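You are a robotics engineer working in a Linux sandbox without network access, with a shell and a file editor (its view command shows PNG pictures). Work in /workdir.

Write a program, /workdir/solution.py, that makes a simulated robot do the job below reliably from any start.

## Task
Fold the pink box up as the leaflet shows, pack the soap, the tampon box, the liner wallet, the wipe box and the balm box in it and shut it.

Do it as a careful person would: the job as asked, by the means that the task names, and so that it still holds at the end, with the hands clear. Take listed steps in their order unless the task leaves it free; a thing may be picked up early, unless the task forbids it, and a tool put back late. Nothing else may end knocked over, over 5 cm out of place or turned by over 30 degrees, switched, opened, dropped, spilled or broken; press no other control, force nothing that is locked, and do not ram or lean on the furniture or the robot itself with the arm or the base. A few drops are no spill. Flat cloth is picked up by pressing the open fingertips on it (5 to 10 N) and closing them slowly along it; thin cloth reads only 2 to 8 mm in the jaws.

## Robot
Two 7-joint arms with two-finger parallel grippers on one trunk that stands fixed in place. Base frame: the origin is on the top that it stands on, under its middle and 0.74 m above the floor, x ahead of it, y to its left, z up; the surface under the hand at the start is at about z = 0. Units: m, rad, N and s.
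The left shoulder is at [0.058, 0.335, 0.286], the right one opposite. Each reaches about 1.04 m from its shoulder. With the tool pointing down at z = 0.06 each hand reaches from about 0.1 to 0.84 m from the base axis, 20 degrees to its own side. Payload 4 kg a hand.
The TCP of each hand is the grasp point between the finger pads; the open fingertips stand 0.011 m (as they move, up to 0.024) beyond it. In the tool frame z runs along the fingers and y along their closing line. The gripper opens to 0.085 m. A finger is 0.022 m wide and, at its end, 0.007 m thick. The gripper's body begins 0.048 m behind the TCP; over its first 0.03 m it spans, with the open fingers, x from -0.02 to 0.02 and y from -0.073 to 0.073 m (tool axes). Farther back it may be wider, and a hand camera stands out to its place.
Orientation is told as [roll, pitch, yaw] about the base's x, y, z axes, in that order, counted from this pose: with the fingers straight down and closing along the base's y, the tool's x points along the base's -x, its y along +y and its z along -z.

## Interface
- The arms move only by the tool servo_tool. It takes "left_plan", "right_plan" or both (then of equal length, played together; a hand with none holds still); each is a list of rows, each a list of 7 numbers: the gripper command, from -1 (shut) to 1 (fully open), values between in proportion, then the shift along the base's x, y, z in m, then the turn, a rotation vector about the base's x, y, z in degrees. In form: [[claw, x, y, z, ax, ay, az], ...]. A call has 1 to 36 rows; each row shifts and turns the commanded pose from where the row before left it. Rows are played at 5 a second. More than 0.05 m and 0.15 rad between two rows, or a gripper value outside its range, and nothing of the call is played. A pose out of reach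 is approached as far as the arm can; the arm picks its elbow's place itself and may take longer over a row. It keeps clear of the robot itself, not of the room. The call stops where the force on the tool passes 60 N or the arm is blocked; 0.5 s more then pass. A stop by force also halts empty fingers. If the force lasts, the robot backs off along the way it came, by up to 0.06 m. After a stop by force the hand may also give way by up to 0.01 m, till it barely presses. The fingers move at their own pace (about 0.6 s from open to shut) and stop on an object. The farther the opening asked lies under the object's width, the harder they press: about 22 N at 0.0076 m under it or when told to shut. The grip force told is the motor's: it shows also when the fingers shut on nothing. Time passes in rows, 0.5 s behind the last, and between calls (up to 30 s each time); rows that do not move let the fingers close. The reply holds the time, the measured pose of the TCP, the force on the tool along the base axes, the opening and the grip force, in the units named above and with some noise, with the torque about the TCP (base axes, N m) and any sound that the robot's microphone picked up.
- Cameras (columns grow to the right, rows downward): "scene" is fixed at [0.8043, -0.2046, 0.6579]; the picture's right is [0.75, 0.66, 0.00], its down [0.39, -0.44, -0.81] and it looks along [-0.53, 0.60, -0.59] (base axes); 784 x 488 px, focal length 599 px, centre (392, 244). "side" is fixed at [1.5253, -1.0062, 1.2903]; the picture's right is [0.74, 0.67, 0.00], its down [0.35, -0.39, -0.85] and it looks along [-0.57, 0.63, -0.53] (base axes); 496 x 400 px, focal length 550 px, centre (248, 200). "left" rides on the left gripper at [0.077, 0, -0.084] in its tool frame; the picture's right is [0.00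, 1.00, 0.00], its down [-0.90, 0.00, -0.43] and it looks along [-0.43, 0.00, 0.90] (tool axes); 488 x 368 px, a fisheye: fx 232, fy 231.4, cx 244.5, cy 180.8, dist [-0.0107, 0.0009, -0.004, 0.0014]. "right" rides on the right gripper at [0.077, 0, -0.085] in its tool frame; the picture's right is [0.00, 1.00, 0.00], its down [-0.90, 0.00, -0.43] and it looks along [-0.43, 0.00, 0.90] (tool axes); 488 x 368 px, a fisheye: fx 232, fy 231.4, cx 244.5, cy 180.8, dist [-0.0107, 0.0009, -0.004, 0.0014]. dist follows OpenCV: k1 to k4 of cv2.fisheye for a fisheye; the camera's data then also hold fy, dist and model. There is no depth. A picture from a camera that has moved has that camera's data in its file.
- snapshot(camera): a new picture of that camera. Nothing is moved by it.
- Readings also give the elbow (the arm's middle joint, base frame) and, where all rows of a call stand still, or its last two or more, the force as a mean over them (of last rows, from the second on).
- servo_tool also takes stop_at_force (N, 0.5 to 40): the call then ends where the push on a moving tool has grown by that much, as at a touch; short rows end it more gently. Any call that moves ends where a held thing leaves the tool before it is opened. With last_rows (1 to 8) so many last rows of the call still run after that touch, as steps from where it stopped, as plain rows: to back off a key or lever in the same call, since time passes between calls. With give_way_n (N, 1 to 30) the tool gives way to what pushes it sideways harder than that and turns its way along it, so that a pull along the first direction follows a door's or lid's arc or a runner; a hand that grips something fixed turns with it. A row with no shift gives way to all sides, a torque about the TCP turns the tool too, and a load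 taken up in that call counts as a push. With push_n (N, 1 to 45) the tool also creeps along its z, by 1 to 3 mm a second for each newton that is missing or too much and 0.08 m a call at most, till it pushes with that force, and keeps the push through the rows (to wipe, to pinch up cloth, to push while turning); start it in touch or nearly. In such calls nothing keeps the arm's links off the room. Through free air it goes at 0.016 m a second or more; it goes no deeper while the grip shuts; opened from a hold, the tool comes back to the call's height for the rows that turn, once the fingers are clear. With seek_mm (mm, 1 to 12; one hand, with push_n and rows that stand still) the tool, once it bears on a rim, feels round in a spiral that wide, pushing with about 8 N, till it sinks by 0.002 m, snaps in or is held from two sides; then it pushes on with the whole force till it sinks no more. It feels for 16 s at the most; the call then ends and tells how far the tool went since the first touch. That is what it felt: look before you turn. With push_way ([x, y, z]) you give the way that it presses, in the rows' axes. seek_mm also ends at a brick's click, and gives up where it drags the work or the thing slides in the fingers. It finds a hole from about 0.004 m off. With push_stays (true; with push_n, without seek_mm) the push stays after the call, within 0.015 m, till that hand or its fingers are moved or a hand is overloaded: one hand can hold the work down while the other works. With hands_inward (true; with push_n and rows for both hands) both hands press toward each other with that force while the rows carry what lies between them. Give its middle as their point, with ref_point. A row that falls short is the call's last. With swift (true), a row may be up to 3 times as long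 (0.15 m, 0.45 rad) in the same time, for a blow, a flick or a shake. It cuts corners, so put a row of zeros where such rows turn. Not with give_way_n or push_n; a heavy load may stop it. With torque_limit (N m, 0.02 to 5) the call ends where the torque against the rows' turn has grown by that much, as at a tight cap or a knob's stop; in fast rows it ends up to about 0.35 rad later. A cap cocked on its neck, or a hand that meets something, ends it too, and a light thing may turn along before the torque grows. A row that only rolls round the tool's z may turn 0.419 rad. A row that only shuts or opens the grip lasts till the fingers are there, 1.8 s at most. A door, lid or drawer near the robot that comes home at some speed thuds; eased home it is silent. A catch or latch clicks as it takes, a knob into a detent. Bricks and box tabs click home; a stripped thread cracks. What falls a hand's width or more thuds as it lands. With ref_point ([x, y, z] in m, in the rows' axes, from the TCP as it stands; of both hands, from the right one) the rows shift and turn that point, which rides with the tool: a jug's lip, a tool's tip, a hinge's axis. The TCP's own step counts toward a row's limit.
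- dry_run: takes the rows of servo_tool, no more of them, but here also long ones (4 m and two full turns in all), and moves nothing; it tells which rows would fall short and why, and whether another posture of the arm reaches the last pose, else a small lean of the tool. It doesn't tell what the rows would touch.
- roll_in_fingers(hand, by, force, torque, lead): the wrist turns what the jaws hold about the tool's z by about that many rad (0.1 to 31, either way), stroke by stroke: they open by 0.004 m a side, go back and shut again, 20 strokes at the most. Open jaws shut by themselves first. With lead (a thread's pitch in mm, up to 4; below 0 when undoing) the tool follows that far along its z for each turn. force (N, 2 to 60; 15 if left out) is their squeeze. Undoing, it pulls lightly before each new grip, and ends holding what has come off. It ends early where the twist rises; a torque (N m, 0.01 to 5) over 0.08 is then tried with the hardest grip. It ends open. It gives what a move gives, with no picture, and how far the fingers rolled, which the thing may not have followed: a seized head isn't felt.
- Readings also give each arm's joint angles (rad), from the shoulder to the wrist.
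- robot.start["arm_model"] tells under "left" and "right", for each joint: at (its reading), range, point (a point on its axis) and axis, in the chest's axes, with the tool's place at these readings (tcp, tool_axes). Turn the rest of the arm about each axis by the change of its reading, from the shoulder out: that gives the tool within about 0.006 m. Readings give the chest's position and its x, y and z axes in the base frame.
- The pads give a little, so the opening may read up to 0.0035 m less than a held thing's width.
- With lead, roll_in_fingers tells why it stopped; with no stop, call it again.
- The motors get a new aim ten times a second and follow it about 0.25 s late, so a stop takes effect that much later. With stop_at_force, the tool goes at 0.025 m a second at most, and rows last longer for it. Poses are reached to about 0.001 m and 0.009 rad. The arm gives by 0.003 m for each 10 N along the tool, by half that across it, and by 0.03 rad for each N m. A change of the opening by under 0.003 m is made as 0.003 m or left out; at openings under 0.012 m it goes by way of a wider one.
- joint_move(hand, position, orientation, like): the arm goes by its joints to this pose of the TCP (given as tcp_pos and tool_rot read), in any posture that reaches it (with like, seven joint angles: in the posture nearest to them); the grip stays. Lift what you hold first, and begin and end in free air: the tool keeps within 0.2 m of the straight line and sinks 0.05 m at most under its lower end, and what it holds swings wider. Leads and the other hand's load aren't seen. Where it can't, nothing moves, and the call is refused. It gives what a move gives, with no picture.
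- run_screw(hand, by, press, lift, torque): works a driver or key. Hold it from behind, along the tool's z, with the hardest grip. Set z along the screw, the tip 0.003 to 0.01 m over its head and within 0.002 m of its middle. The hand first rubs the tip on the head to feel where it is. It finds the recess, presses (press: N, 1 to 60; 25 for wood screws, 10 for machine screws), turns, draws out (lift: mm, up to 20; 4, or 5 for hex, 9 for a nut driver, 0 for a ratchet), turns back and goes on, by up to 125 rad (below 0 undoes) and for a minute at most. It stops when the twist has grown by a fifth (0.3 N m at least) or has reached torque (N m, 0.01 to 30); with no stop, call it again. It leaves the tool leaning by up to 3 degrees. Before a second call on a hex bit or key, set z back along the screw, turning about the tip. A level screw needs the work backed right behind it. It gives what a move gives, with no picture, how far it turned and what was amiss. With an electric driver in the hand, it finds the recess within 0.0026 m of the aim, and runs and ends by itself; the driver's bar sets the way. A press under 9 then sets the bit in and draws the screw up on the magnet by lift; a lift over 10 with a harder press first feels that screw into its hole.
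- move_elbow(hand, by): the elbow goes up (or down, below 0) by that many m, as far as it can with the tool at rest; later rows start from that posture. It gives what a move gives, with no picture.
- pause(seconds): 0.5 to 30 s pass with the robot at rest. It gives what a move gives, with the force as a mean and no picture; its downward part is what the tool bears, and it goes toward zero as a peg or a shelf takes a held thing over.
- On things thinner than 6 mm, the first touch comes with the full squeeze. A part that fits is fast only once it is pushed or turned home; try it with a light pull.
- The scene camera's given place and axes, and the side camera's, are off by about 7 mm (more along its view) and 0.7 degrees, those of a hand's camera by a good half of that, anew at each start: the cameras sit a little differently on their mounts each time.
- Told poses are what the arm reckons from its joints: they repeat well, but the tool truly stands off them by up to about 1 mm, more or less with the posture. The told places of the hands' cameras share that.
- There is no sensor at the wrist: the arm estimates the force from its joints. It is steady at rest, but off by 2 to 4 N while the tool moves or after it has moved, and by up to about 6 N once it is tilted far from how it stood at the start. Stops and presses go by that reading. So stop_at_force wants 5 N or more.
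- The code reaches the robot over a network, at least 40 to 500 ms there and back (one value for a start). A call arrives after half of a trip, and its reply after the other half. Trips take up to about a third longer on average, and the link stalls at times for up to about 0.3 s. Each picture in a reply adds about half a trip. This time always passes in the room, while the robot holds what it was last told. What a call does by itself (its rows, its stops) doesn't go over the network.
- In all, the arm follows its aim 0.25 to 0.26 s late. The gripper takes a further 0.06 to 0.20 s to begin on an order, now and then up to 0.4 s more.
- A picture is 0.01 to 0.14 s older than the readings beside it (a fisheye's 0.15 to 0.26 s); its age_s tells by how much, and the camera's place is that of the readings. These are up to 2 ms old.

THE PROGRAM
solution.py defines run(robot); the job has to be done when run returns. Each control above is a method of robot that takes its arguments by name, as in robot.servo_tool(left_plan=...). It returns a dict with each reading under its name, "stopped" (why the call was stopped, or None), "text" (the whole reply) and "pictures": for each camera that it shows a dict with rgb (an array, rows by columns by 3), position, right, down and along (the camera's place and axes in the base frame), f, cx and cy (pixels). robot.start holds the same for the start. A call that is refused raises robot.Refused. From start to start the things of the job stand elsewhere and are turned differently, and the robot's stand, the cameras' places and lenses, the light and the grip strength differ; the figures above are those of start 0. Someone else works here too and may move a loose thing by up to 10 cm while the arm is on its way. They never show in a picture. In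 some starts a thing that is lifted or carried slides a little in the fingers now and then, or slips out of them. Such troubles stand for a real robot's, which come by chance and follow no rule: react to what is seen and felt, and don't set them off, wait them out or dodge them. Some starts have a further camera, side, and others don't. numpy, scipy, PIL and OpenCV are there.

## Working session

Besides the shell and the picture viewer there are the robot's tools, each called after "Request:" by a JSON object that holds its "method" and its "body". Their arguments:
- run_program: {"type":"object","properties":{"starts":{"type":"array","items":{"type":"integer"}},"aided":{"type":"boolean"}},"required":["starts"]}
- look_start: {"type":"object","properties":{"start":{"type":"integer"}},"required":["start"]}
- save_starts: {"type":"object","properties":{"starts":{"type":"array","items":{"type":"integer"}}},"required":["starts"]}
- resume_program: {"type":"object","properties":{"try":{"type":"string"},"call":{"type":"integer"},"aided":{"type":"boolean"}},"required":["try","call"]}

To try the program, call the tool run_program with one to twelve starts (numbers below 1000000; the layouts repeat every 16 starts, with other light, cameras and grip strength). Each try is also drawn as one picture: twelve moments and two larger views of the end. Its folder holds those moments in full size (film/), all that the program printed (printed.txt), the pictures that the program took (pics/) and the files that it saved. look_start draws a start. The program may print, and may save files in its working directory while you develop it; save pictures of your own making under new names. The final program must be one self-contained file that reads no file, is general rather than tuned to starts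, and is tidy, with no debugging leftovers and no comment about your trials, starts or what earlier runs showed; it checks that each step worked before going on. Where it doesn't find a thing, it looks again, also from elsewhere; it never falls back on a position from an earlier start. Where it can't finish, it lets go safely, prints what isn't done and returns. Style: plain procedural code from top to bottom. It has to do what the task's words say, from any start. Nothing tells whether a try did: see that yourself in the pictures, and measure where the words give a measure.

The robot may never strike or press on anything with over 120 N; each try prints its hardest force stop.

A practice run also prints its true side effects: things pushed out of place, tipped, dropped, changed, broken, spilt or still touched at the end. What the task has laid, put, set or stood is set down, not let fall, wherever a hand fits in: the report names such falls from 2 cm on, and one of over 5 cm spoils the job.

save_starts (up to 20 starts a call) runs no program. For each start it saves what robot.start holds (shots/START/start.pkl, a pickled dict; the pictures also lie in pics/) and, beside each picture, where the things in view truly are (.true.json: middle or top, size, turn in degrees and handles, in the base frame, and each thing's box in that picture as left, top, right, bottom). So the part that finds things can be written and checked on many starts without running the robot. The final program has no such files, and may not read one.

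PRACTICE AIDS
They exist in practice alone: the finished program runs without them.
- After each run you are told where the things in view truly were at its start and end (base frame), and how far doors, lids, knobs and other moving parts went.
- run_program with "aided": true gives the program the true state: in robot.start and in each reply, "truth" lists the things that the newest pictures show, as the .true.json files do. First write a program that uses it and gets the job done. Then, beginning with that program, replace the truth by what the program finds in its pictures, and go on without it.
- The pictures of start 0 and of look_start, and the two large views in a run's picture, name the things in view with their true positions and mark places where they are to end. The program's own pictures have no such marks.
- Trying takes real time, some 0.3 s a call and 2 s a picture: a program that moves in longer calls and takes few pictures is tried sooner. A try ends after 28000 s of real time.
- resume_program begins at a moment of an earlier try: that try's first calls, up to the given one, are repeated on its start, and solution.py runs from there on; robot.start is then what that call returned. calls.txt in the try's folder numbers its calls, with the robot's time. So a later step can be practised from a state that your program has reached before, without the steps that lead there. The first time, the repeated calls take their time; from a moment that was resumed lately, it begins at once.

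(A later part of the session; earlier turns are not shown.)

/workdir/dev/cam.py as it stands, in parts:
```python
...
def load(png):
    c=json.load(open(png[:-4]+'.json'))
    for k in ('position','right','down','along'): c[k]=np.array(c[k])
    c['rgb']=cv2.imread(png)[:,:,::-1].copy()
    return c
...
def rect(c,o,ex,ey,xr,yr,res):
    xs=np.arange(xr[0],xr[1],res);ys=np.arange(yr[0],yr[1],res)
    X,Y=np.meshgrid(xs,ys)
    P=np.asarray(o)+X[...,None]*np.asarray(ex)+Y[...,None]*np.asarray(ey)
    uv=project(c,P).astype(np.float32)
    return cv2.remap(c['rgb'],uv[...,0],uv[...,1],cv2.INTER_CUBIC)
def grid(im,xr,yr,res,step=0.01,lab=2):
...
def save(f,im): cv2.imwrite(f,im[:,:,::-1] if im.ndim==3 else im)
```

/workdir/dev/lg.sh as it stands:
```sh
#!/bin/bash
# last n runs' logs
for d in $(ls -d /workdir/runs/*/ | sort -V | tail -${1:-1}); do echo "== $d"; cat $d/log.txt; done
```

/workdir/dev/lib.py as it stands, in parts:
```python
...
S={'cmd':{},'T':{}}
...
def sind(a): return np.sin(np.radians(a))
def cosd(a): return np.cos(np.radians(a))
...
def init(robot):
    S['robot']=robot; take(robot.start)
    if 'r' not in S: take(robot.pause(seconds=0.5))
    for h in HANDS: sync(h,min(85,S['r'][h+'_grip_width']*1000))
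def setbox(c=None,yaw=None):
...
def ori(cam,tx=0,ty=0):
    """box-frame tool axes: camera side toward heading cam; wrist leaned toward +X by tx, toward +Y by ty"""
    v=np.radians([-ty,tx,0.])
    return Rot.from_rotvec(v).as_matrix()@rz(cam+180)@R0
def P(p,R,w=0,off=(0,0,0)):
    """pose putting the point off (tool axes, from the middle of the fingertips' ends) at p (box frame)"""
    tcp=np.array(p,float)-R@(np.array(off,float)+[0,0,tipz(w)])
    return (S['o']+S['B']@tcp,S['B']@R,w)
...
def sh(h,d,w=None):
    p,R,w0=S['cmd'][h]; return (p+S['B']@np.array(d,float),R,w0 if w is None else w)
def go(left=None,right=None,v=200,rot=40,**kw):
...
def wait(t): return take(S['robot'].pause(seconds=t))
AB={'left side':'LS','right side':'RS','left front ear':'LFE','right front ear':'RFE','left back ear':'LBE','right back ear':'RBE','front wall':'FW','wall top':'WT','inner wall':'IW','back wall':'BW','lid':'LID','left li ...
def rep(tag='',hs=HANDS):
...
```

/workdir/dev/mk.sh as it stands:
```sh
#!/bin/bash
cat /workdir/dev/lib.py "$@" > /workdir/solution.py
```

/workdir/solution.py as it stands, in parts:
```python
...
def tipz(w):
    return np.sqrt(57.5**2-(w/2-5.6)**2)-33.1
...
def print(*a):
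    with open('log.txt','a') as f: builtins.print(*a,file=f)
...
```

Request:
{"method": "run_program", "body": {"starts": [4], "aided": true}}

```text
start 4: the program ran to its end; ended at 129 s after 34 calls; force stops 0; side effects: care box is still touched; picture: runs/005_start4/film.png
truly, at the start (base frame, m): pink box middle [0.314, 0.242, 0.002], turned 99.0 degrees; soap middle [0.338, -0.088, 0.011], turned 148.0 degrees; pink box inside top [0.312, 0.241, 0.003], turned 99.0 degrees; tampon box middle [0.165, -0.156, 0.013], turned 158.0 degrees; liner wallet middle [0.315, 0.014, 0.009], turned -71.0 degrees; wipe box middle [0.405, 0.599, 0.01], turned -3.0 degrees; balm box middle [0.336, 0.46, 0.011], turned 140.0 degrees; pink box left side middle [0.334, 0.109, 0.002], turned to 0.0 degrees (shut 90.0, open 0.0); pink box left front ear middle [0.432, 0.124, 0.002], turned to -0.0 degrees (shut 90.0, open 0.0); pink box right front ear middle [0.392, 0.389, 0.002], turned to -0.0 degrees (shut 90.0, open 0.0); pink box left back ear middle [0.239, 0.095, 0.002], turned to 0.0 degrees (shut 90.0, open 0.0); pink box right side middle [0.294, 0.374, 0.002], turned to 0.0 degrees (shut 90.0, open 0.0); pink box left lid wing middle [0.144, 0.091, 0.002], turned to 0.0 degrees (shut 90.0, open 0.0); pink box front wall middle [0.41, 0.256, 0.002], turned to -0.0 degrees (shut 90.0, open 0.0); pink box wall top middle [0.435, 0.26, 0.002], turned to -0.0 degrees (shut 90.0, open 0.0); pink box inner wall middle [0.46, 0.264, 0.002], turned to -0.0 degrees (shut 90.0, open 0.0)
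truly, at the end (base frame, m): pink box middle [0.314, 0.241, 0.002], turned 99.0 degrees; soap middle [0.338, -0.088, 0.011], turned 148.0 degrees; pink box inside top [0.312, 0.241, 0.003], turned 99.0 degrees; tampon box middle [0.165, -0.156, 0.013], turned 158.0 degrees; liner wallet middle [0.315, 0.007, 0.009], turned -74.0 degrees; wipe box middle [0.405, 0.599, 0.01], turned -3.0 degrees; balm box middle [0.336, 0.46, 0.011], turned 140.0 degrees; pink box left side middle [0.334, 0.109, 0.002], turned to 0.0 degrees (shut 90.0, open 0.0); pink box right side middle [0.294, 0.374, 0.002], turned to 0.1 degrees (shut 90.0, open 0.0); pink box left back ear middle [0.239, 0.095, 0.002], turned to 0.0 degrees (shut 90.0, open 0.0); pink box right back ear middle [0.199, 0.359, 0.002], turned to 0.1 degrees (shut 90.0, open 0.0); pink box left front ear middle [0.432, 0.124, 0.002], turned to -0.0 degrees (shut 90.0, open 0.0); pink box right front ear middle [0.392, 0.389, 0.002], turned to 0.0 degrees (shut 90.0, open 0.0); pink box front wall middle [0.41, 0.256, 0.002], turned to 0.0 degrees (shut 90.0, open 0.0); pink box back wall middle [0.218, 0.227, 0.002], turned to 0.1 degrees (shut 90.0, open 0.0); pink box wall top middle [0.435, 0.26, 0.002], turned to -0.0 degrees (shut 90.0, open 0.0)
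truly, parts that move: pink box left side turns from 90 (shut) to 0 (open) degrees: 0 at the start, 0 to 6.9 on the way, 0 at the end; pink box left front ear turns from 90 (shut) to 0 (open) degrees: -0 at the start, -0 to -0 on the way, -0 at the end; pink box right front ear turns from 90 (shut) to 0 (open) degrees: -0 at the start, -0 to -0 on the way, 0 at the end; pink box left back ear turns from 90 (shut) to 0 (open) degrees: 0 at the start, 0 to 0 on the way, 0 at the end; pink box right side turns from 90 (shut) to 0 (open) degrees: 0 at the start, 0 to 0.1 on the way, 0.1 at the end; pink box left lid wing turns from 90 (shut) to 0 (open) degrees: 0 at the start, 0 to 0 on the way, 0 at the end; pink box front wall turns from 90 (shut) to 0 (open) degrees: -0 at the start, -0 to -0 on the way, 0 at the end; pink box wall top turns from 90 (shut) to 0 (open) degrees: -0 at the start, -0 to -0 on the way, -0 at the end
```

```bash
/workdir/dev/lg.sh
```

```text
== /workdir/runs/005_start4/
[3|6s] z L(70 -0 2.6)e(-0.3 -0.1 5.6)f(2 -1 26)w0 R(-174 -1 0.2)e(-0.1 -0.6 0.1)f(-2 -0 1)w40 box(0 0 2 y99 t0) 
[4|7s] x R(-167 0 0.6)e(-1.2 0.2 0.0)f(-2 1 1)w40 box(0 0 2 y99 t0) 
[5|8s] x R(-167 0 0.6)e(-3.1 0.2 0.0)f(-6 1 2)w40 box(0 0 2 y99 t0) 
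[6|8s] a5 R(-167 0 2.5)e(-3.1 0.1 -1.7)f(-6 2 -1)w40 box(0 0 2 y99 t0) LS=2
[7|9s] a10 R(-167 0 6.1)e(-3.2 0.1 -1.7)f(-6 1 -0)w40 box(0 0 2 y99 t0) LS=7
[8|10s] a20 R(-162 -0 15.2)e(-0.1 -0.2 0.4)f(-3 1 2)w40 box(0 0 2 y99 t0) 
[9|11s] a30 R(-160 0 21.9)e(-1.1 0.2 0.6)f(-3 1 1)w40 box(0 0 2 y99 t0) 
[10|12s] rel R(-178 -0 16.9)e(0.1 -0.0 0.6)f(-1 2 1)w40 box(0 0 2 y99 t0) 
[11|23s]  box(0 0 2 y99 t0) 
[13|25s] under R(-161 -0 3.3)e(-0.6 -0.4 0.4)f(-1 1 2)w40 box(0 0 2 y99 t0) 
[14|28s] fold45 R(-149 -0 25.5)e(-0.9 -0.3 0.7)f(-2 2 0)w40 box(0 0 2 y99 t0) 
[15|30s] rel box(0 0 2 y99 t0) 
[16|40s]  box(0 0 2 y99 t0) 
[17|43s] fold60 R(-142 -0 32.0)e(-0.5 -0.4 1.4)f(-1 1 -0)w40 box(0 0 2 y99 t0) 
[18|44s] rel box(0 0 2 y99 t0) 
[19|55s]  box(0 0 2 y99 t0) 
[20|58s] fold90 R(-125 -0 36.9)e(-0.8 0.0 0.8)f(-2 -1 2)w40 box(0 0 2 y99 t0) 
[21|59s] rel box(0 0 2 y99 t0) 
[22|70s]  box(0 0 2 y99 t0) 
[23|72s] fold110 R(-112 0 34.7)e(-0.3 0.2 0.2)f(-2 -1 0)w40 box(0 0 2 y99 t0) 
[24|74s] rel box(0 0 2 y99 t0) 
[25|84s]  box(0 0 2 y99 t0) 
[26|87s] fold130 R(-102 -0 28.7)e(-1.0 -0.1 -0.1)f(-3 1 -1)w40 box(0 0 2 y99 t0) 
[27|89s] rel box(0 0 2 y99 t0) 
[28|99s]  box(-1 0 2 y99 t0) 
[29|102s] fold150 R(-94 0 20.0)e(-0.5 0.2 0.1)f(-3 1 1)w40 box(-1 0 2 y99 t0) 
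[30|104s] rel box(-1 0 2 y99 t0) 
[31|114s]  box(-1 0 2 y99 t0) 
[32|117s] fold165 R(-90 -0 12.0)e(-0.9 -0.2 0.4)f(-2 0 2)w40 box(-1 0 2 y99 t0) 
[33|118s] rel box(-1 0 2 y99 t0) 
[34|129s]  box(-1 0 2 y99 t0) 
```

```bash
cd /workdir; cat > dev/e1.py <<'EOF'
def ang(a):
    for n,b in AB.items():
        if b==a: return S['T']['pink box '+n]['now']
def run(robot):
    init(robot); setbox()
    RL=ori(90,15,0); RR=ori(0,0,0); H=('right',)
    go(P((70,0,60),RL,0,(0,0,0)),P((-163,0,60),RR,40,(11,0,0)))
    go(P((70,0,10),RL,0),P((-163,0,8),RR,40,(11,0,0)),v=100)
    go(P((70,0,-3),RL,0),P((-163,0,0.5),RR,40,(11,0,0)),v=20)
    for ov in (4,7,10,14):
        go(None,P((-156.8+ov,0,0.3),RR,40,(11,0,0)),v=20); rep('x%d'%ov,H)
        go(None,[P((-111.5-(45.3-ov)*cosd(a),0,0.3+(45.3-ov/2)*sind(a)),RR,40,(11,0,0)) for a in (5,10,15,20,25,30)],v=30); rep('a30',H)
        ok=ang('LS')>20
        if ok: wait(3); rep('',H)
        go(None,sh('right',(-20,0,0)),v=50); rep('rel',H); wait(5); rep('',())
        go(None,P((-165,0,0.5),RR,40,(11,0,0)),v=50)
        if ok: break
    def face(a,r): return (-111.5-r*cosd(a)-1.5*sind(a),0,1.5+r*sind(a)-1.5*cosd(a))
    go(None,P(face(2,38),RR,40,(11,0,0)),v=20); rep('under',H)
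    a0=2
    for A in (45,60,90,110,130,150,165):
        go(None,[P(face(a,35),RR,40,(11,0,0)) for a in np.linspace(a0,A,10)],v=40); rep('fold%d'%A,H)
        if ang('LS')<5: return
        a0=max(5,A-90)
        go(None,[P(face(a,35),RR,40,(11,0,0)) for a in np.linspace(A,a0,5)],v=80); rep('rel',()); wait(10); rep('',())
EOF
dev/mk.sh dev/e1.py
```

```text
(no output)
```

Request:
{"method": "run_program", "body": {"starts": [4], "aided": true}}

```text
start 4: the program ran to its end; ended at 136 s after 36 calls; force stops 0; side effects: care box is still touched; care box left side is still touched; picture: runs/006_start4/film.png
truly, at the start (base frame, m): pink box middle [0.314, 0.242, 0.002], turned 99.0 degrees; soap middle [0.338, -0.088, 0.011], turned 148.0 degrees; pink box inside top [0.312, 0.241, 0.003], turned 99.0 degrees; tampon box middle [0.165, -0.156, 0.013], turned 158.0 degrees; liner wallet middle [0.315, 0.014, 0.009], turned -71.0 degrees; wipe box middle [0.405, 0.599, 0.01], turned -3.0 degrees; balm box middle [0.336, 0.46, 0.011], turned 140.0 degrees; pink box left side middle [0.334, 0.109, 0.002], turned to 0.0 degrees (shut 90.0, open 0.0); pink box left front ear middle [0.432, 0.124, 0.002], turned to -0.0 degrees (shut 90.0, open 0.0); pink box right front ear middle [0.392, 0.389, 0.002], turned to -0.0 degrees (shut 90.0, open 0.0); pink box left back ear middle [0.239, 0.095, 0.002], turned to 0.0 degrees (shut 90.0, open 0.0); pink box right side middle [0.294, 0.374, 0.002], turned to 0.0 degrees (shut 90.0, open 0.0); pink box left lid wing middle [0.144, 0.091, 0.002], turned to 0.0 degrees (shut 90.0, open 0.0); pink box front wall middle [0.41, 0.256, 0.002], turned to -0.0 degrees (shut 90.0, open 0.0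); pink box wall top middle [0.435, 0.26, 0.002], turned to -0.0 degrees (shut 90.0, open 0.0); pink box inner wall middle [0.46, 0.264, 0.002], turned to -0.0 degrees (shut 90.0, open 0.0)
truly, at the end (base frame, m): pink box middle [0.314, 0.243, 0.002], turned 99.0 degrees; soap middle [0.338, -0.088, 0.011], turned 148.0 degrees; pink box inside top [0.312, 0.243, 0.003], turned 99.0 degrees; tampon box middle [0.165, -0.156, 0.013], turned 158.0 degrees; liner wallet middle [0.31, 0.034, 0.035], turned 98.0 degrees; wipe box middle [0.405, 0.599, 0.01], turned -3.0 degrees; balm box middle [0.336, 0.46, 0.011], turned 140.0 degrees; pink box left side middle [0.331, 0.128, 0.024], turned to 78.1 degrees (shut 90.0, open 0.0); pink box right side middle [0.293, 0.376, 0.002], turned to 0.1 degrees (shut 90.0, open 0.0); pink box left back ear middle [0.238, 0.108, 0.022], turned to -12.3 degrees (shut 90.0, open 0.0); pink box left front ear middle [0.43, 0.137, 0.022], turned to -12.3 degrees (shut 90.0, open 0.0); pink box right back ear middle [0.198, 0.361, 0.002], turned to 0.1 degrees (shut 90.0, open 0.0); pink box right front ear middle [0.392, 0.39, 0.002], turned to 0.0 degrees (shut 90.0, open 0.0); pink box front wall middle [0.409, 0.258, 0.002], turned to 0.0 degrees (shut 90.0, open 0.0); pink box back wall middle [0.218, 0.228, 0.002], turned to 0.0 degrees (shut 90.0, open 0.0); pink box wall top middle [0.435, 0.262, 0.002], turned to -0.0 degrees (shut 90.0, open 0.0)
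truly, parts that move: pink box left side turns from 90 (shut) to 0 (open) degrees: 0 at the start, 0 to 145 on the way, 78.1 at the end; pink box left front ear turns from 90 (shut) to 0 (open) degrees: -0 at the start, -20.1 to -0 on the way, -12.3 at the end; pink box right front ear turns from 90 (shut) to 0 (open) degrees: -0 at the start, -0 to -0 on the way, 0 at the end; pink box left back ear turns from 90 (shut) to 0 (open) degrees: 0 at the start, -20 to 0.1 on the way, -12.3 at the end; pink box right side turns from 90 (shut) to 0 (open) degrees: 0 at the start, 0 to 0.1 on the way, 0.1 at the end; pink box left lid wing turns from 90 (shut) to 0 (open) degrees: 0 at the start, 0 to 0 on the way, 0 at the end; pink box front wall turns from 90 (shut) to 0 (open) degrees: -0 at the start, -0 to -0 on the way, 0 at the end; pink box wall top turns from 90 (shut) to 0 (open) degrees: -0 at the start, -0 to -0 on the way, -0 at the end
```

```bash
/workdir/dev/lg.sh
```

```text
== /workdir/runs/006_start4/
[4|7s] x4 R(-168 -0 0.6)e(-3.6 -0.4 0.2)f(-6 1 3)w40 box(0 0 2 y99 t0) 
[5|8s] a30 R(-158 -0 22.3)e(0.6 -0.0 0.4)f(-2 1 -0)w40 box(0 0 2 y99 t0) 
[6|9s] rel R(-178 -0 21.8)e(0.0 -0.5 -0.1)f(-1 0 -1)w40 box(0 0 2 y99 t0) 
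[7|15s]  box(0 0 2 y99 t0) 
[9|18s] x7 R(-167 -0 0.8)e(-6.2 -0.3 0.4)f(-13 2 4)w40 box(0 0 2 y99 t0) 
[10|19s] a30 R(-164 -0 18.0)e(-7.7 -0.2 -3.3)f(-13 -0 1)w40 box(0 0 2 y99 t0) LS=22
[11|23s]  R(-163 -0 18.5)e(-7.3 -0.2 -2.8)f(-12 -0 1)w40 box(0 0 2 y99 t0) LS=23
[12|24s] rel R(-175 -0 21.5)e(0.3 -0.4 0.3)f(0 1 2)w40 box(0 0 2 y99 t0) LS=7
[13|30s]  box(0 0 2 y99 t0) LS=7
[15|32s] under R(-167 0 0.4)e(-5.9 0.3 -1.0)f(-11 1 4)w40 box(0 0 2 y99 t0) LS=6
[16|35s] fold45 R(-157 0 24.8)e(-7.9 0.3 -0.5)f(-16 6 6)w40 box(0 0 2 y99 t0) LS=41
[17|36s] rel box(0 0 2 y99 t0) LS=9
[18|47s]  box(1 -0 2 y99 t0) LS=9
[19|50s] fold60 R(-146 -0 33.1)e(-4.1 -0.5 2.0)f(-10 0 7)w40 box(1 -0 2 y99 t0) LS=59
[20|51s] rel box(1 -0 2 y99 t0) LS=15
[21|62s]  box(1 -0 2 y99 t0) LS=15
[22|64s] fold90 R(-126 -1 37.4)e(-2.1 -0.6 0.8)f(-5 1 4)w40 box(1 -0 2 y99 t0) LS=85
[23|66s] rel box(1 -0 2 y99 t0) LS=40
[24|76s]  box(1 -0 2 y99 t0) LS=40
[25|79s] fold110 R(-113 0 36.1)e(-1.3 -0.0 1.1)f(-7 1 5)w40 box(1 -0 2 y99 t0) LS=105
[26|81s] rel box(1 -0 2 y99 t0) LS=52
[27|91s]  box(1 -0 2 y99 t0) LS=52
[28|94s] fold130 R(-102 -0 31.0)e(-0.7 -0.2 1.7)f(-4 0 5)w40 box(1 -0 2 y99 t0) LS=125
[29|95s] rel box(1 -0 2 y99 t0) LS=63
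[30|106s]  box(1 -0 2 y99 t0) LS=63
[31|109s] fold150 R(-95 -0 25.2)e(-2.1 -0.2 4.7)f(-9 2 10)w41 box(1 -0 2 y99 t0) LS=139 LFE=-8 LBE=-8
[32|110s] rel box(1 -0 2 y99 t0) LS=71
[33|121s]  box(1 -0 2 y99 t0) LS=71
[34|123s] fold165 R(-93 -0 22.1)e(-3.9 -0.5 9.9)f(-14 6 20)w42 box(1 -0 1 y99 t0) LS=145 LFE=-20 LBE=-20
  STOPPED stopped in row 5 (right hand): the held thing left the tool; the commanded pose is now the measured one
[35|126s] rel box(1 -0 2 y99 t0) LS=78 LFE=-12 LBE=-12
[36|136s]  box(1 -0 2 y99 t0) LS=78 LFE=-12 LBE=-12
```

```bash
cd /workdir
cat > /tmp/g.py <<'EOF'
import sys; sys.path.insert(0,'/workdir/dev')
from cam import *
ims=[]
for s in range(16):
    c=load(f'/workdir/shots/{s}/pics/000_side.png')
    im=rect(c,[0,0,0],[0,1,0],[1,0,0],(-0.6,1.0),(-0.3,0.7),0.004)
    for x in (0,0.45,0.5):
        v=int((x+0.3)/0.004); im[v,::3]=(255,255,0)
    for y in (-0.4,0,0.4):
        u=int((y+0.6)/0.004); im[::3,u]=(255,255,0)
    cv2.putText(im,str(s),(5,20),0,0.7,(255,0,0),2)
    ims.append(im)
save('/tmp/a.png',np.vstack([np.hstack(ims[i*4:i*4+4]) for i in range(4)]))
EOF
python3 /tmp/g.py; for g in osmesa egl; do MUJOCO_GL=$g python3 -c "
import mujoco
m=mujoco.MjModel.from_xml_string('<mujoco><worldbody><geom size=\"1\"/></worldbody></mujoco>');r=mujoco.Renderer(m);print('ok')" 2>&1 | tail -1; done
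```

```text
AttributeError: 'NoneType' object has no attribute 'glGetError'
AttributeError: 'NoneType' object has no attribute 'eglQueryString'
```

View /tmp/a.png

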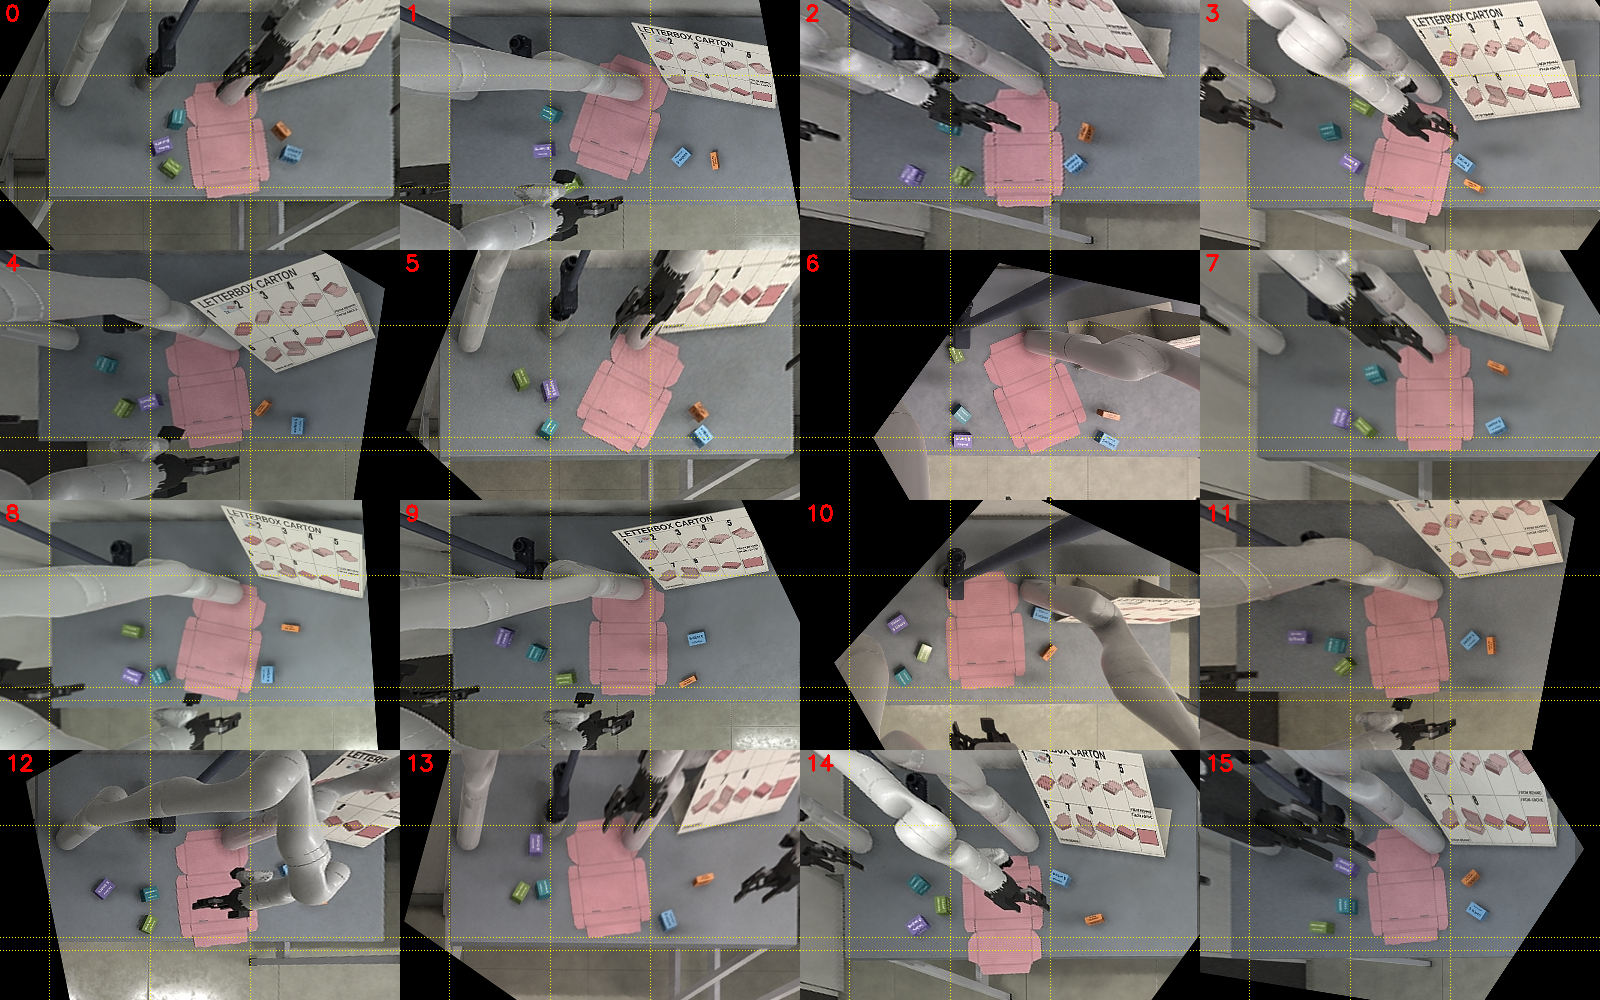

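```bash
cd /workdir; cat > /tmp/g.py <<'EOF'
import sys,pickle; sys.path.insert(0,'/workdir/dev')
from cam import *
ims=[]
for s,h,ex in [(6,'left',[-1,0,0]),(7,'left',[-1,0,0]),(4,'right',[0,1,0])]:
    c=load(f'/workdir/shots/{s}/pics/000_scene.png'); d=pickle.load(open(f'/workdir/shots/{s}/start.pkl','rb'))
    o=np.array(d[h+'_tcp_pos'])
    im=rect(c,o,ex,[0,0,-1],(-0.13,0.13),(-0.3,0.04),0.0005)
    im=(255*(im/255.)**0.55).astype(np.uint8)
    ims.append(grid(im,(-0.13,0.13),(-0.3,0.04),0.0005))
save('/tmp/a.png',np.hstack(ims))
EOF
python3 /tmp/g.py
```

```text
(no output)
```

View /tmp/a.png

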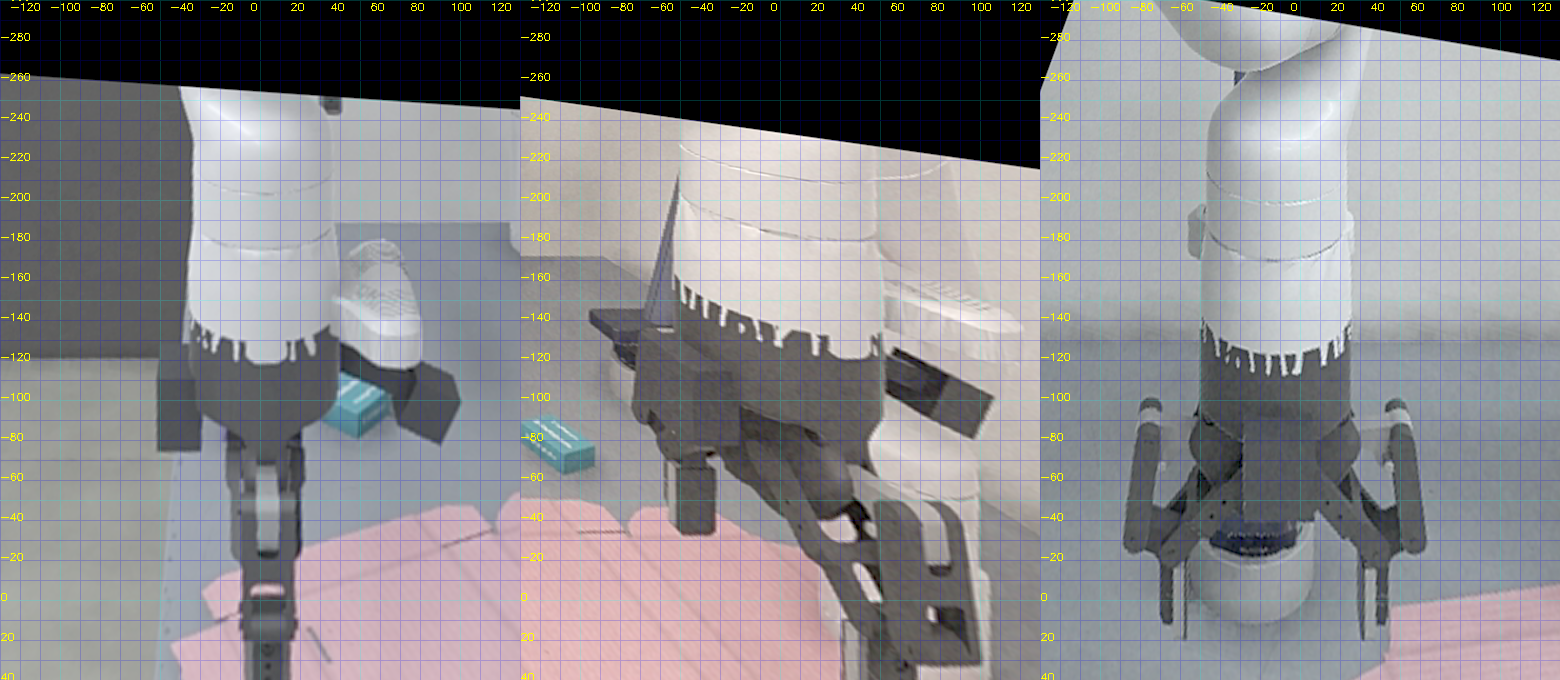

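```bash
cd /workdir
cat > dev/lib.py <<'EOF'
import numpy as np, json, cv2, builtins
from scipy.spatial.transform import Rotation as Rot
def print(*a):
    with open('log.txt','a') as f: builtins.print(*a,file=f)
R0=np.diag([-1.,1,-1])
HANDS=('left','right')
SH={'left':np.array([60.,330]),'right':np.array([60.,-330])}
S={'cmd':{},'T':{}}
def rz(a): return Rot.from_euler('z',a,degrees=True).as_matrix()
def ry(a): return Rot.from_euler('y',a,degrees=True).as_matrix()
def rx(a): return Rot.from_euler('x',a,degrees=True).as_matrix()
def sind(a): return np.sin(np.radians(a))
def cosd(a): return np.cos(np.radians(a))
def wrap(a): return (a+180)%360-180
def bearing(v): return np.degrees(np.arctan2(v[1],v[0]))
def tipz(w): return np.sqrt(57.5**2-(w/2-5.6)**2)-33.1
def ori(cam,tx=0,ty=0): return Rot.from_rotvec(np.radians([-ty,tx,0.])).as_matrix()@rz(cam+180)@R0
def tcp(q):
    R=ori(*q[3:6]); return q[:3]-R[:,2]*tipz(q[6]),R
def meas(h):
    r=S['r']; return np.array(r[h+'_tcp_pos'])*1000, Rot.from_euler('xyz',r[h+'_tool_rot']).as_matrix()@R0
def measq(h,w,near):
    p,R=meas(h); u=-R[:,2]; a=np.degrees(np.arctan2(np.hypot(*u[:2]),u[2])); l=u[:2]/(np.hypot(*u[:2])+1e-12)*a
    x=(ori(-180,*l)@R0).T@R[:,0]
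    return np.r_[p+R[:,2]*tipz(w),near+wrap(bearing(x)-near),l,w]
def take(r):
    if 'left_tcp_pos' in r: S['r']=r
    S['seen']=[]
    for t in r.get('truth') or []: S['T'][t['name']]=t; S['seen'].append(t['name'])
    for l in r['text'].split('\n'):
        if 'sound' in l or 'heard' in l or 'short' in l: print('  !!',l[:200])
    if r.get('stopped'): print('  STOPPED',r['stopped'])
    S['n']=S.get('n',-1)+1
    return r
def sync(h): S['cmd'][h]=measq(h,S['cmd'][h][6],natural(h))
def natural(h):
    p,R=meas(h); j=S['r'][h+'_joint angles'][6]
    return bearing(p[:2]-SH[h])+np.degrees(j)*(1 if h=='right' else -1)
def init(robot):
    S['robot']=robot; take(robot.start)
    if 'r' not in S: take(robot.pause(seconds=0.5))
    for h in HANDS: S['cmd'][h]=measq(h,min(85,S['r'][h+'_grip_width']*1000),natural(h))
def truebox():
    b=S['T']['pink box']; c=np.array(b['centre'])*1000; yaw=b['yaw']
    ex=np.array([cosd(yaw),sind(yaw)]); ey=np.array([-ex[1],ex[0]]); num=0; den=1e4
    for n in S['seen']:
        t=S['T'][n]
        for k in ('centre','pivot'):
            if n[9:] in ['front wall','wall top','inner wall','back wall','lid','lid flap']:
                d=np.array(t[k][:2])*1000-c[:2]; num+=-(d@ex)*(d@ey); den+=(d@ey)**2
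            if n[9:] in ['left side','right side']:
                d=np.array(t[k][:2])*1000-c[:2]; num+=(d@ex)*(d@ey); den+=(d@ex)**2
    return c[:2],yaw+np.degrees(num/den)
def setbox(c=None,yaw=None):
    if c is None: c,yaw=truebox()
    S['o']=np.array([c[0],c[1],0.]); S['B']=rz(yaw); S['yaw']=yaw
def P(p,cam,tx=0,ty=0,w=0,off=(0,0,0),m=1):
    """box-frame pose written for the LEFT hand (m=1); m=-1 mirrors it for the right hand"""
    t=np.array(p,float)-ori(cam,tx,ty)@np.array(off,float)
    cam=cam-360
    if m<0: t[0]=-t[0]; tx=-tx; cam=-180-cam
    return np.r_[S['o']+S['B']@t,cam+S['yaw'],(S['B']@[tx,ty,0])[:2],w]
def sh(h,d,w=None):
    q=S['cmd'][h].copy(); q[:3]+=S['B']@np.array(d,float)
    if w is not None: q[6]=w
    return q
def at(h,**k):
    q=S['cmd'][h].copy()
    for n,v in k.items(): q['x y z cam tx ty w'.split().index(n)]=v
    return q
def go(left=None,right=None,v=200,rot=40,**kw):
    paths={h:(p if isinstance(p,list) else [p]) for h,p in (('left',left),('right',right)) if p is not None}
    n=max(len(p) for p in paths.values())
    seq={h:[S['cmd'][h]] for h in paths}
    for i in range(n):
        k=1; seg={}
        for h,p in paths.items():
            a=seq[h][-1]; b=np.array(p[min(i,len(p)-1)],float); seg[h]=(a,b)
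            k=max(k,np.linalg.norm((b-a)[:3])/(v/5),(abs(b[3]-a[3])+np.linalg.norm((b-a)[4:6]))/(rot/5),abs(b[6]-a[6])/2/min(v/5,15))
        k=int(np.ceil(k-1e-6))
        for h,(a,b) in seg.items(): seq[h]+=[a+(b-a)*j/k for j in range(1,k+1)]
    N=len(next(iter(seq.values())))
    for s in range(1,N,36):
        plans={}
        for h,q in seq.items():
            rows=[]
            for j in range(s,min(N,s+36)):
                (pa,Ra),(pb,Rb)=tcp(q[j-1]),tcp(q[j])
                rows.append([float(np.clip(q[j][6]/42.5-1,-1,1))]+((pb-pa)/1000).tolist()+np.degrees(Rot.from_matrix(Rb@Ra.T).as_rotvec()).tolist())
            plans[h+'_plan']=rows; S['cmd'][h]=q[j]
        r=take(S['robot'].servo_tool(**plans,**kw))
        if r['stopped']:
            for h in paths: sync(h)
            break
    return r
def M(m,a,b=None,**kw):
    """a for the working hand (left if m>0), b for the other"""
    return go(a,b,**kw) if m>0 else go(b,a,**kw)
def hand(m): return 'left' if m>0 else 'right'
def snap(c='scene'): return take(S['robot'].snapshot(camera=c))['pictures'][c]
def wait(t): return take(S['robot'].pause(seconds=t))
AB={'left side':'LS','right side':'RS','left front ear':'LFE','right front ear':'RFE','left back ear':'LBE','right back ear':'RBE','front wall':'FW','wall top':'WT','inner wall':'IW','back wall':'BW','lid':'LID','left lid wing':'LW','right lid wing':'RW','lid flap':'FL'}
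def ang(a):
    for n,b in AB.items():
        if b==a: return S['T']['pink box '+n]['now']
def rep(tag='',hs=HANDS,only=None):
    s=f"[{S['n']}|{S['r']['time_s']:.0f}s] {tag}"
    for h in hs:
        p,R=meas(h); w=S['r'][h+'_grip_width']*1000
        tip=S['B'].T@(p+R[:,2]*tipz(w)-S['o']); e=S['B'].T@(p-tcp(S['cmd'][h])[0]); f=S['B'].T@np.array(S['r'][h+'_ft_force'])
        s+=' %s(%.0f %.0f %.1f)e(%.1f %.1f %.1f)f(%.0f %.0f %.0f)w%.0f'%(h[0].upper(),*tip,*e,*f,w)
    if 'pink box' in S['seen']:
        b=S['T']['pink box']; d=S['B'].T@(np.array(b['centre'])*1000-S['o']); dy=wrap(truebox()[1]-S['yaw'])
        if max(abs(d[0]),abs(d[1]),abs(d[2]-1.5),abs(dy)*2,b['tilt']*2)>1.1: s+=' box(%.0f %.0f %.0f y%.1f t%.0f)'%(*d,dy,b['tilt'])
    last=S.setdefault('last',{})
    for n,a in AB.items():
        if 'pink box '+n in S['seen']:
            v=S['T']['pink box '+n]['now']
            if abs(v-last.get(a,0))>=1 or only=='all': s+=' %s=%.0f'%(a,v); last[a]=v
    print(s.replace('-0 ','0 ').replace('-0)','0)'))
def full(tag=''):
    seen=[]
    for c in ('side','left','right','scene'):
        snap(c); seen+=S['seen']
    k=S['seen']; S['seen']=list(set(seen)); rep(tag,(),'all'); S['seen']=k
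EOF
cat > dev/e0.py <<'EOF'
def park(name,x,lean):
    t=S['T'][name]; c=np.array(t['centre'])*1000; wd=t['size'][1]*1000; h='right'
    b=bearing(c[:2]-SH[h]); cam=b+wrap(2*(t['yaw']-b))/2
    l=lean*np.array([cosd(cam),sind(cam)]); z=4+11*sind(lean)
    go(None,[[c[0],c[1],90,cam,*l,85],[c[0],c[1],z,cam,*l,wd+16]])
    go(None,[at(h,w=wd-8)]*3,v=60)
    go(None,[at(h,z=z+35),[x,-300,z+35,0,lean,0,wd-8],[x,-300,z,0,lean,0,wd-8]],v=150)
    go(None,[at(h,w=wd+16)]*3+[at(h,z=90,w=wd+16)])
def run(robot):
    init(robot); setbox()
    park('soap',410,0); park('liner wallet',330,0)
    t=S['T']['tampon box']
    go(None,[[300,-100,100,68,0,0,85],[165,-156,90,68,6,14,85],[165,-156,7,68,6,14,75]]); go(None,[at('right',w=48)]*3,v=60)
    go(None,[at('right',z=40),[250,-200,40,30,13,7.5,48],[250,-300,40,0,15,0,48],[250,-300,7,0,15,0,48]]); go(None,[at('right',w=75)]*3+[at('right',z=90,w=75)])
    snap(); setbox()
    go([400,450,200,90,0,0,85],[[330,-150,120,45,0,0,85],P((0,30,60),180,w=85,m=-1)+[0,0,0,0,0,0,0]]); rep('above')
    go(None,P((0,30,8),180,w=85,m=-1)); go(None,P((0,30,0),180,w=85,m=-1),v=20); rep('press',['right'])
    y0=S['yaw']; setbox((380,0),y0)
    go(None,P((0,30,0),180,w=85,m=-1),v=80); rep('drag',['right'])
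    setbox((380,0),90)
    go(None,P((0,30,0),180,w=85,m=-1),rot=10); rep('turn',['right'])
    go([380,250,150,0,0,0,0],[at('right',z=100)]); go(None,[380,-250,150,0,0,0,0])
    snap(); rep('end'); print(S['r']['text'])
EOF
dev/mk.sh dev/e0.py
```

```text
(no output)
```

Request:
{"method": "run_program", "body": {"starts": [4], "aided": true}}

```text
start 4: the program crashed; ended at 35 s after 13 calls; force stops 0; side effects: none; picture: runs/007_start4/film.png
truly, at the start (base frame, m): pink box middle [0.314, 0.242, 0.002], turned 99.0 degrees; soap middle [0.338, -0.088, 0.011], turned 148.0 degrees; pink box inside top [0.312, 0.241, 0.003], turned 99.0 degrees; tampon box middle [0.165, -0.156, 0.013], turned 158.0 degrees; liner wallet middle [0.315, 0.014, 0.009], turned -71.0 degrees; wipe box middle [0.405, 0.599, 0.01], turned -3.0 degrees; balm box middle [0.336, 0.46, 0.011], turned 140.0 degrees; pink box left side middle [0.334, 0.109, 0.002], turned to 0.0 degrees (shut 90.0, open 0.0); pink box left front ear middle [0.432, 0.124, 0.002], turned to -0.0 degrees (shut 90.0, open 0.0); pink box right front ear middle [0.392, 0.389, 0.002], turned to -0.0 degrees (shut 90.0, open 0.0); pink box left back ear middle [0.239, 0.095, 0.002], turned to 0.0 degrees (shut 90.0, open 0.0); pink box right side middle [0.294, 0.374, 0.002], turned to 0.0 degrees (shut 90.0, open 0.0); pink box left lid wing middle [0.144, 0.091, 0.002], turned to 0.0 degrees (shut 90.0, open 0.0); pink box front wall middle [0.41, 0.256, 0.002], turned to -0.0 degrees (shut 90.0, open 0.0); pink box wall top middle [0.435, 0.26, 0.002], turned to -0.0 degrees (shut 90.0, open 0.0); pink box inner wall middle [0.46, 0.264, 0.002], turned to -0.0 degrees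 (shut 90.0, open 0.0)
truly, at the end (base frame, m): pink box middle [0.314, 0.242, 0.002], turned 99.0 degrees; soap middle [0.41, -0.301, 0.011], turned 180.0 degrees; pink box inside top [0.312, 0.241, 0.003], turned 99.0 degrees; tampon box middle [0.252, -0.301, 0.013], turned 90.0 degrees; liner wallet middle [0.332, -0.301, 0.009], turned 180.0 degrees; wipe box middle [0.405, 0.599, 0.01], turned -3.0 degrees; balm box middle [0.336, 0.46, 0.011], turned 140.0 degrees; pink box right front ear middle [0.392, 0.389, 0.002], turned to -0.0 degrees (shut 90.0, open 0.0); pink box right side middle [0.294, 0.374, 0.002], turned to 0.0 degrees (shut 90.0, open 0.0); pink box inner wall middle [0.46, 0.264, 0.002], turned to -0.0 degrees (shut 90.0, open 0.0); pink box left back ear middle [0.239, 0.095, 0.002], turned to 0.0 degrees (shut 90.0, open 0.0); pink box wall top middle [0.435, 0.26, 0.002], turned to -0.0 degrees (shut 90.0, open 0.0); pink box front wall middle [0.41, 0.256, 0.002], turned to -0.0 degrees (shut 90.0, open 0.0); pink box left lid wing middle [0.144, 0.091, 0.002], turned to 0.0 degrees (shut 90.0, open 0.0); pink box left side middle [0.334, 0.109, 0.002], turned to 0.0 degrees (shut 90.0, open 0.0); pink box right back ear middle [0.199, 0.36, 0.002], turned to 0.0 degrees (shut 90.0, open 0.0)
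truly, parts that move: pink box left side turns from 90 (shut) to 0 (open) degrees: 0 at the start, 0 to 0 on the way, 0 at the end; pink box left front ear turns from 90 (shut) to 0 (open) degrees: -0 at the start, -0 to -0 on the way, -0 at the end; pink box right front ear turns from 90 (shut) to 0 (open) degrees: -0 at the start, -0 to -0 on the way, -0 at the end; pink box left back ear turns from 90 (shut) to 0 (open) degrees: 0 at the start, 0 to 0 on the way, 0 at the end; pink box right side turns from 90 (shut) to 0 (open) degrees: 0 at the start, 0 to 0 on the way, 0 at the end; pink box left lid wing turns from 90 (shut) to 0 (open) degrees: 0 at the start, 0 to 0 on the way, 0 at the end; pink box front wall turns from 90 (shut) to 0 (open) degrees: -0 at the start, -0 to -0 on the way, -0 at the end; pink box wall top turns from 90 (shut) to 0 (open) degrees: -0 at the start, -0 to -0 on the way, -0 at the end
Traceback (most recent call last):
  File "solution.py", line 141, in run
    go([400,450,200,90,0,0,85],[[330,-150,120,45,0,0,85],P((0,30,60),180,w=85,m=-1)+[0,0,0,0,0,0,0]]); rep('above')
    ~~^^^^^^^^^^^^^^^^^^^^^^^^^^^^^^^^^^^^^^^^^^^^^^^^^^^^^^^^^^^^^^^^^^^^^^^^^^^^^^^^^^^^^^^^^^^^^^^
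  File "solution.py", line 79, in go
    k=max(k,np.linalg.norm((b-a)[:3])/(v/5),(abs(b[3]-a[3])+np.linalg.norm((b-a)[4:6]))/(rot/5),abs(b[6]-a[6])/2/min(v/5,15))
                                                 ~^^^
IndexError: too many indices for array: array is 0-dimensional, but 1 were indexed
```

```bash
/workdir/dev/lg.sh
```

```text
== /workdir/runs/007_start4/
cat: /workdir/runs/007_start4//log.txt: No such file or directory
```

```bash
cd /workdir; sed -i 's/(p if isinstance(p,list) else \[p\])/np.atleast_2d(np.array(p,float))/' dev/lib.py; dev/mk.sh dev/e0.py
```

```text
(no output)
```

Request:
{"method": "run_program", "body": {"starts": [4], "aided": true}}

```text
start 4: the program ran to its end; ended at 54 s after 21 calls; force stops 0; side effects: none; picture: runs/008_start4/film.png
truly, at the start (base frame, m): pink box middle [0.314, 0.242, 0.002], turned 99.0 degrees; soap middle [0.338, -0.088, 0.011], turned 148.0 degrees; pink box inside top [0.312, 0.241, 0.003], turned 99.0 degrees; tampon box middle [0.165, -0.156, 0.013], turned 158.0 degrees; liner wallet middle [0.315, 0.014, 0.009], turned -71.0 degrees; wipe box middle [0.405, 0.599, 0.01], turned -3.0 degrees; balm box middle [0.336, 0.46, 0.011], turned 140.0 degrees; pink box left side middle [0.334, 0.109, 0.002], turned to 0.0 degrees (shut 90.0, open 0.0); pink box left front ear middle [0.432, 0.124, 0.002], turned to -0.0 degrees (shut 90.0, open 0.0); pink box right front ear middle [0.392, 0.389, 0.002], turned to -0.0 degrees (shut 90.0, open 0.0); pink box left back ear middle [0.239, 0.095, 0.002], turned to 0.0 degrees (shut 90.0, open 0.0); pink box right side middle [0.294, 0.374, 0.002], turned to 0.0 degrees (shut 90.0, open 0.0); pink box left lid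 wing middle [0.144, 0.091, 0.002], turned to 0.0 degrees (shut 90.0, open 0.0); pink box front wall middle [0.41, 0.256, 0.002], turned to -0.0 degrees (shut 90.0, open 0.0); pink box wall top middle [0.435, 0.26, 0.002], turned to -0.0 degrees (shut 90.0, open 0.0); pink box inner wall middle [0.46, 0.264, 0.002], turned to -0.0 degrees (shut 90.0, open 0.0)
truly, at the end (base frame, m): pink box middle [0.356, 0.079, 0.002], turned 97.0 degrees; soap middle [0.409, -0.301, 0.011], turned 180.0 degrees; pink box inside top [0.354, 0.079, 0.003], turned 97.0 degrees; tampon box middle [0.253, -0.3, 0.013], turned 90.0 degrees; liner wallet middle [0.332, -0.301, 0.009], turned 180.0 degrees; wipe box middle [0.405, 0.599, 0.01], turned -3.0 degrees; balm box middle [0.336, 0.46, 0.011], turned 140.0 degrees; pink box right side middle [0.341, 0.213, 0.002], turned to 0.3 degrees (shut 90.0, open 0.0); pink box right front ear middle [0.439, 0.224, 0.002], turned to 0.1 degrees (shut 90.0, open 0.0); pink box right back ear middle [0.245, 0.201, 0.002], turned to 0.3 degrees (shut 90.0, open 0.0); pink box front wall middle [0.452, 0.091, 0.002], turned to -0.0 degrees (shut 90.0, open 0.0); pink box wall top middle [0.478, 0.094, 0.002], turned to 0.0 degrees (shut 90.0, open 0.0); pink box left side middle [0.372, -0.054, 0.002], turned to 0.3 degrees (shut 90.0, open 0.0); pink box inner wall middle [0.503, 0.096, 0.002], turned to -0.0 degrees (shut 90.0, open 0.0); pink box left back ear middle [0.276, -0.065, 0.002], turned to 0.2 degrees (shut 90.0, open 0.0); pink box back wall middle [0.26, 0.068, 0.002], turned to 0.0 degrees (shut 90.0, open 0.0)
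truly, parts that move: pink box left side turns from 90 (shut) to 0 (open) degrees: 0 at the start, 0 to 0.3 on the way, 0.3 at the end; pink box left front ear turns from 90 (shut) to 0 (open) degrees: -0 at the start, -0 to -0 on the way, 0 at the end; pink box right front ear turns from 90 (shut) to 0 (open) degrees: -0 at the start, -0 to 0.1 on the way, 0.1 at the end; pink box left back ear turns from 90 (shut) to 0 (open) degrees: 0 at the start, 0 to 0.3 on the way, 0.2 at the end; pink box right side turns from 90 (shut) to 0 (open) degrees: 0 at the start, 0 to 0.3 on the way, 0.3 at the end; pink box left lid wing turns from 90 (shut) to 0 (open) degrees: 0 at the start, 0 to 0.1 on the way, 0.1 at the end; pink box front wall turns from 90 (shut) to 0 (open) degrees: -0 at the start, -0 to -0 on the way, -0 at the end; pink box wall top turns from 90 (shut) to 0 (open) degrees: -0 at the start, -0 to -0 on the way, 0 at the end
```

```bash
/workdir/dev/lg.sh
```

```text
== /workdir/runs/008_start4/
[14|41s] above L(193 -116 199.9)e(0.1 0.3 -0.2)f(1 1 0)w85 R(0 30 59.5)e(-0.0 0.1 -0.1)f(-2 0 1)w84
[16|42s] press R(1 30 2.8)e(0.5 -0.3 3.1)f(-3 2 6)w84
[17|46s] drag R(3 29 2.8)e(2.9 -0.8 3.1)f(0 0 7)w84 box(83 12 2 y-1.6 t0)
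[18|48s] turn R(0 30 2.7)e(-0.0 -0.1 3.0)f(-2 0 7)w84 box(79 24 2 y6.7 t0)
[21|54s] end L(249 1 150.3)e(-0.6 1.5 0.3)f(2 0 -1)w0 R(-249 0 149.2)e(0.6 0.1 -0.8)f(-2 0 1)w0 box(79 24 2 y6.7 t0)
time_s: 53.9
left_tcp_pos: [0.3785, 0.2494, 0.1744]
left_tool_rot: [-0.004, 0.002, -3.14]
left_ft_force: [0.5, 2.3, -0.7]
left_moment: [-0.18, 0.17, 0.03]
left_grip_width: 0.0
left_grip_force: 31.8
left_joint angles: [0.145, 0.236, -0.122, 2.077, 0.044, 0.833, -0.293]
left_elbow: [0.1571, 0.321, 0.6951]
right_tcp_pos: [0.3799, -0.2494, 0.1733]
right_tool_rot: [-0.005, -0.003, -3.142]
right_ft_force: [-0.3, -1.7, 1.3]
right_moment: [0.25, -0.03, -0.09]
right_grip_width: 0.0
right_grip_force: 32.0
right_joint angles: [0.66, 0.248, 0.511, 2.091, -0.168, 0.843, -0.049]
right_elbow: [0.1479, -0.27, 0.6931]
right joints allow a turn about the tool's z of: [4.189, -3.316]
chest position: [0.0, 0.0, 0.2856]
chest axes: [[1.0, 0.0, 0.0], [0.0, 1.0, 0.0], [0.0, 0.0, 1.0]]
```

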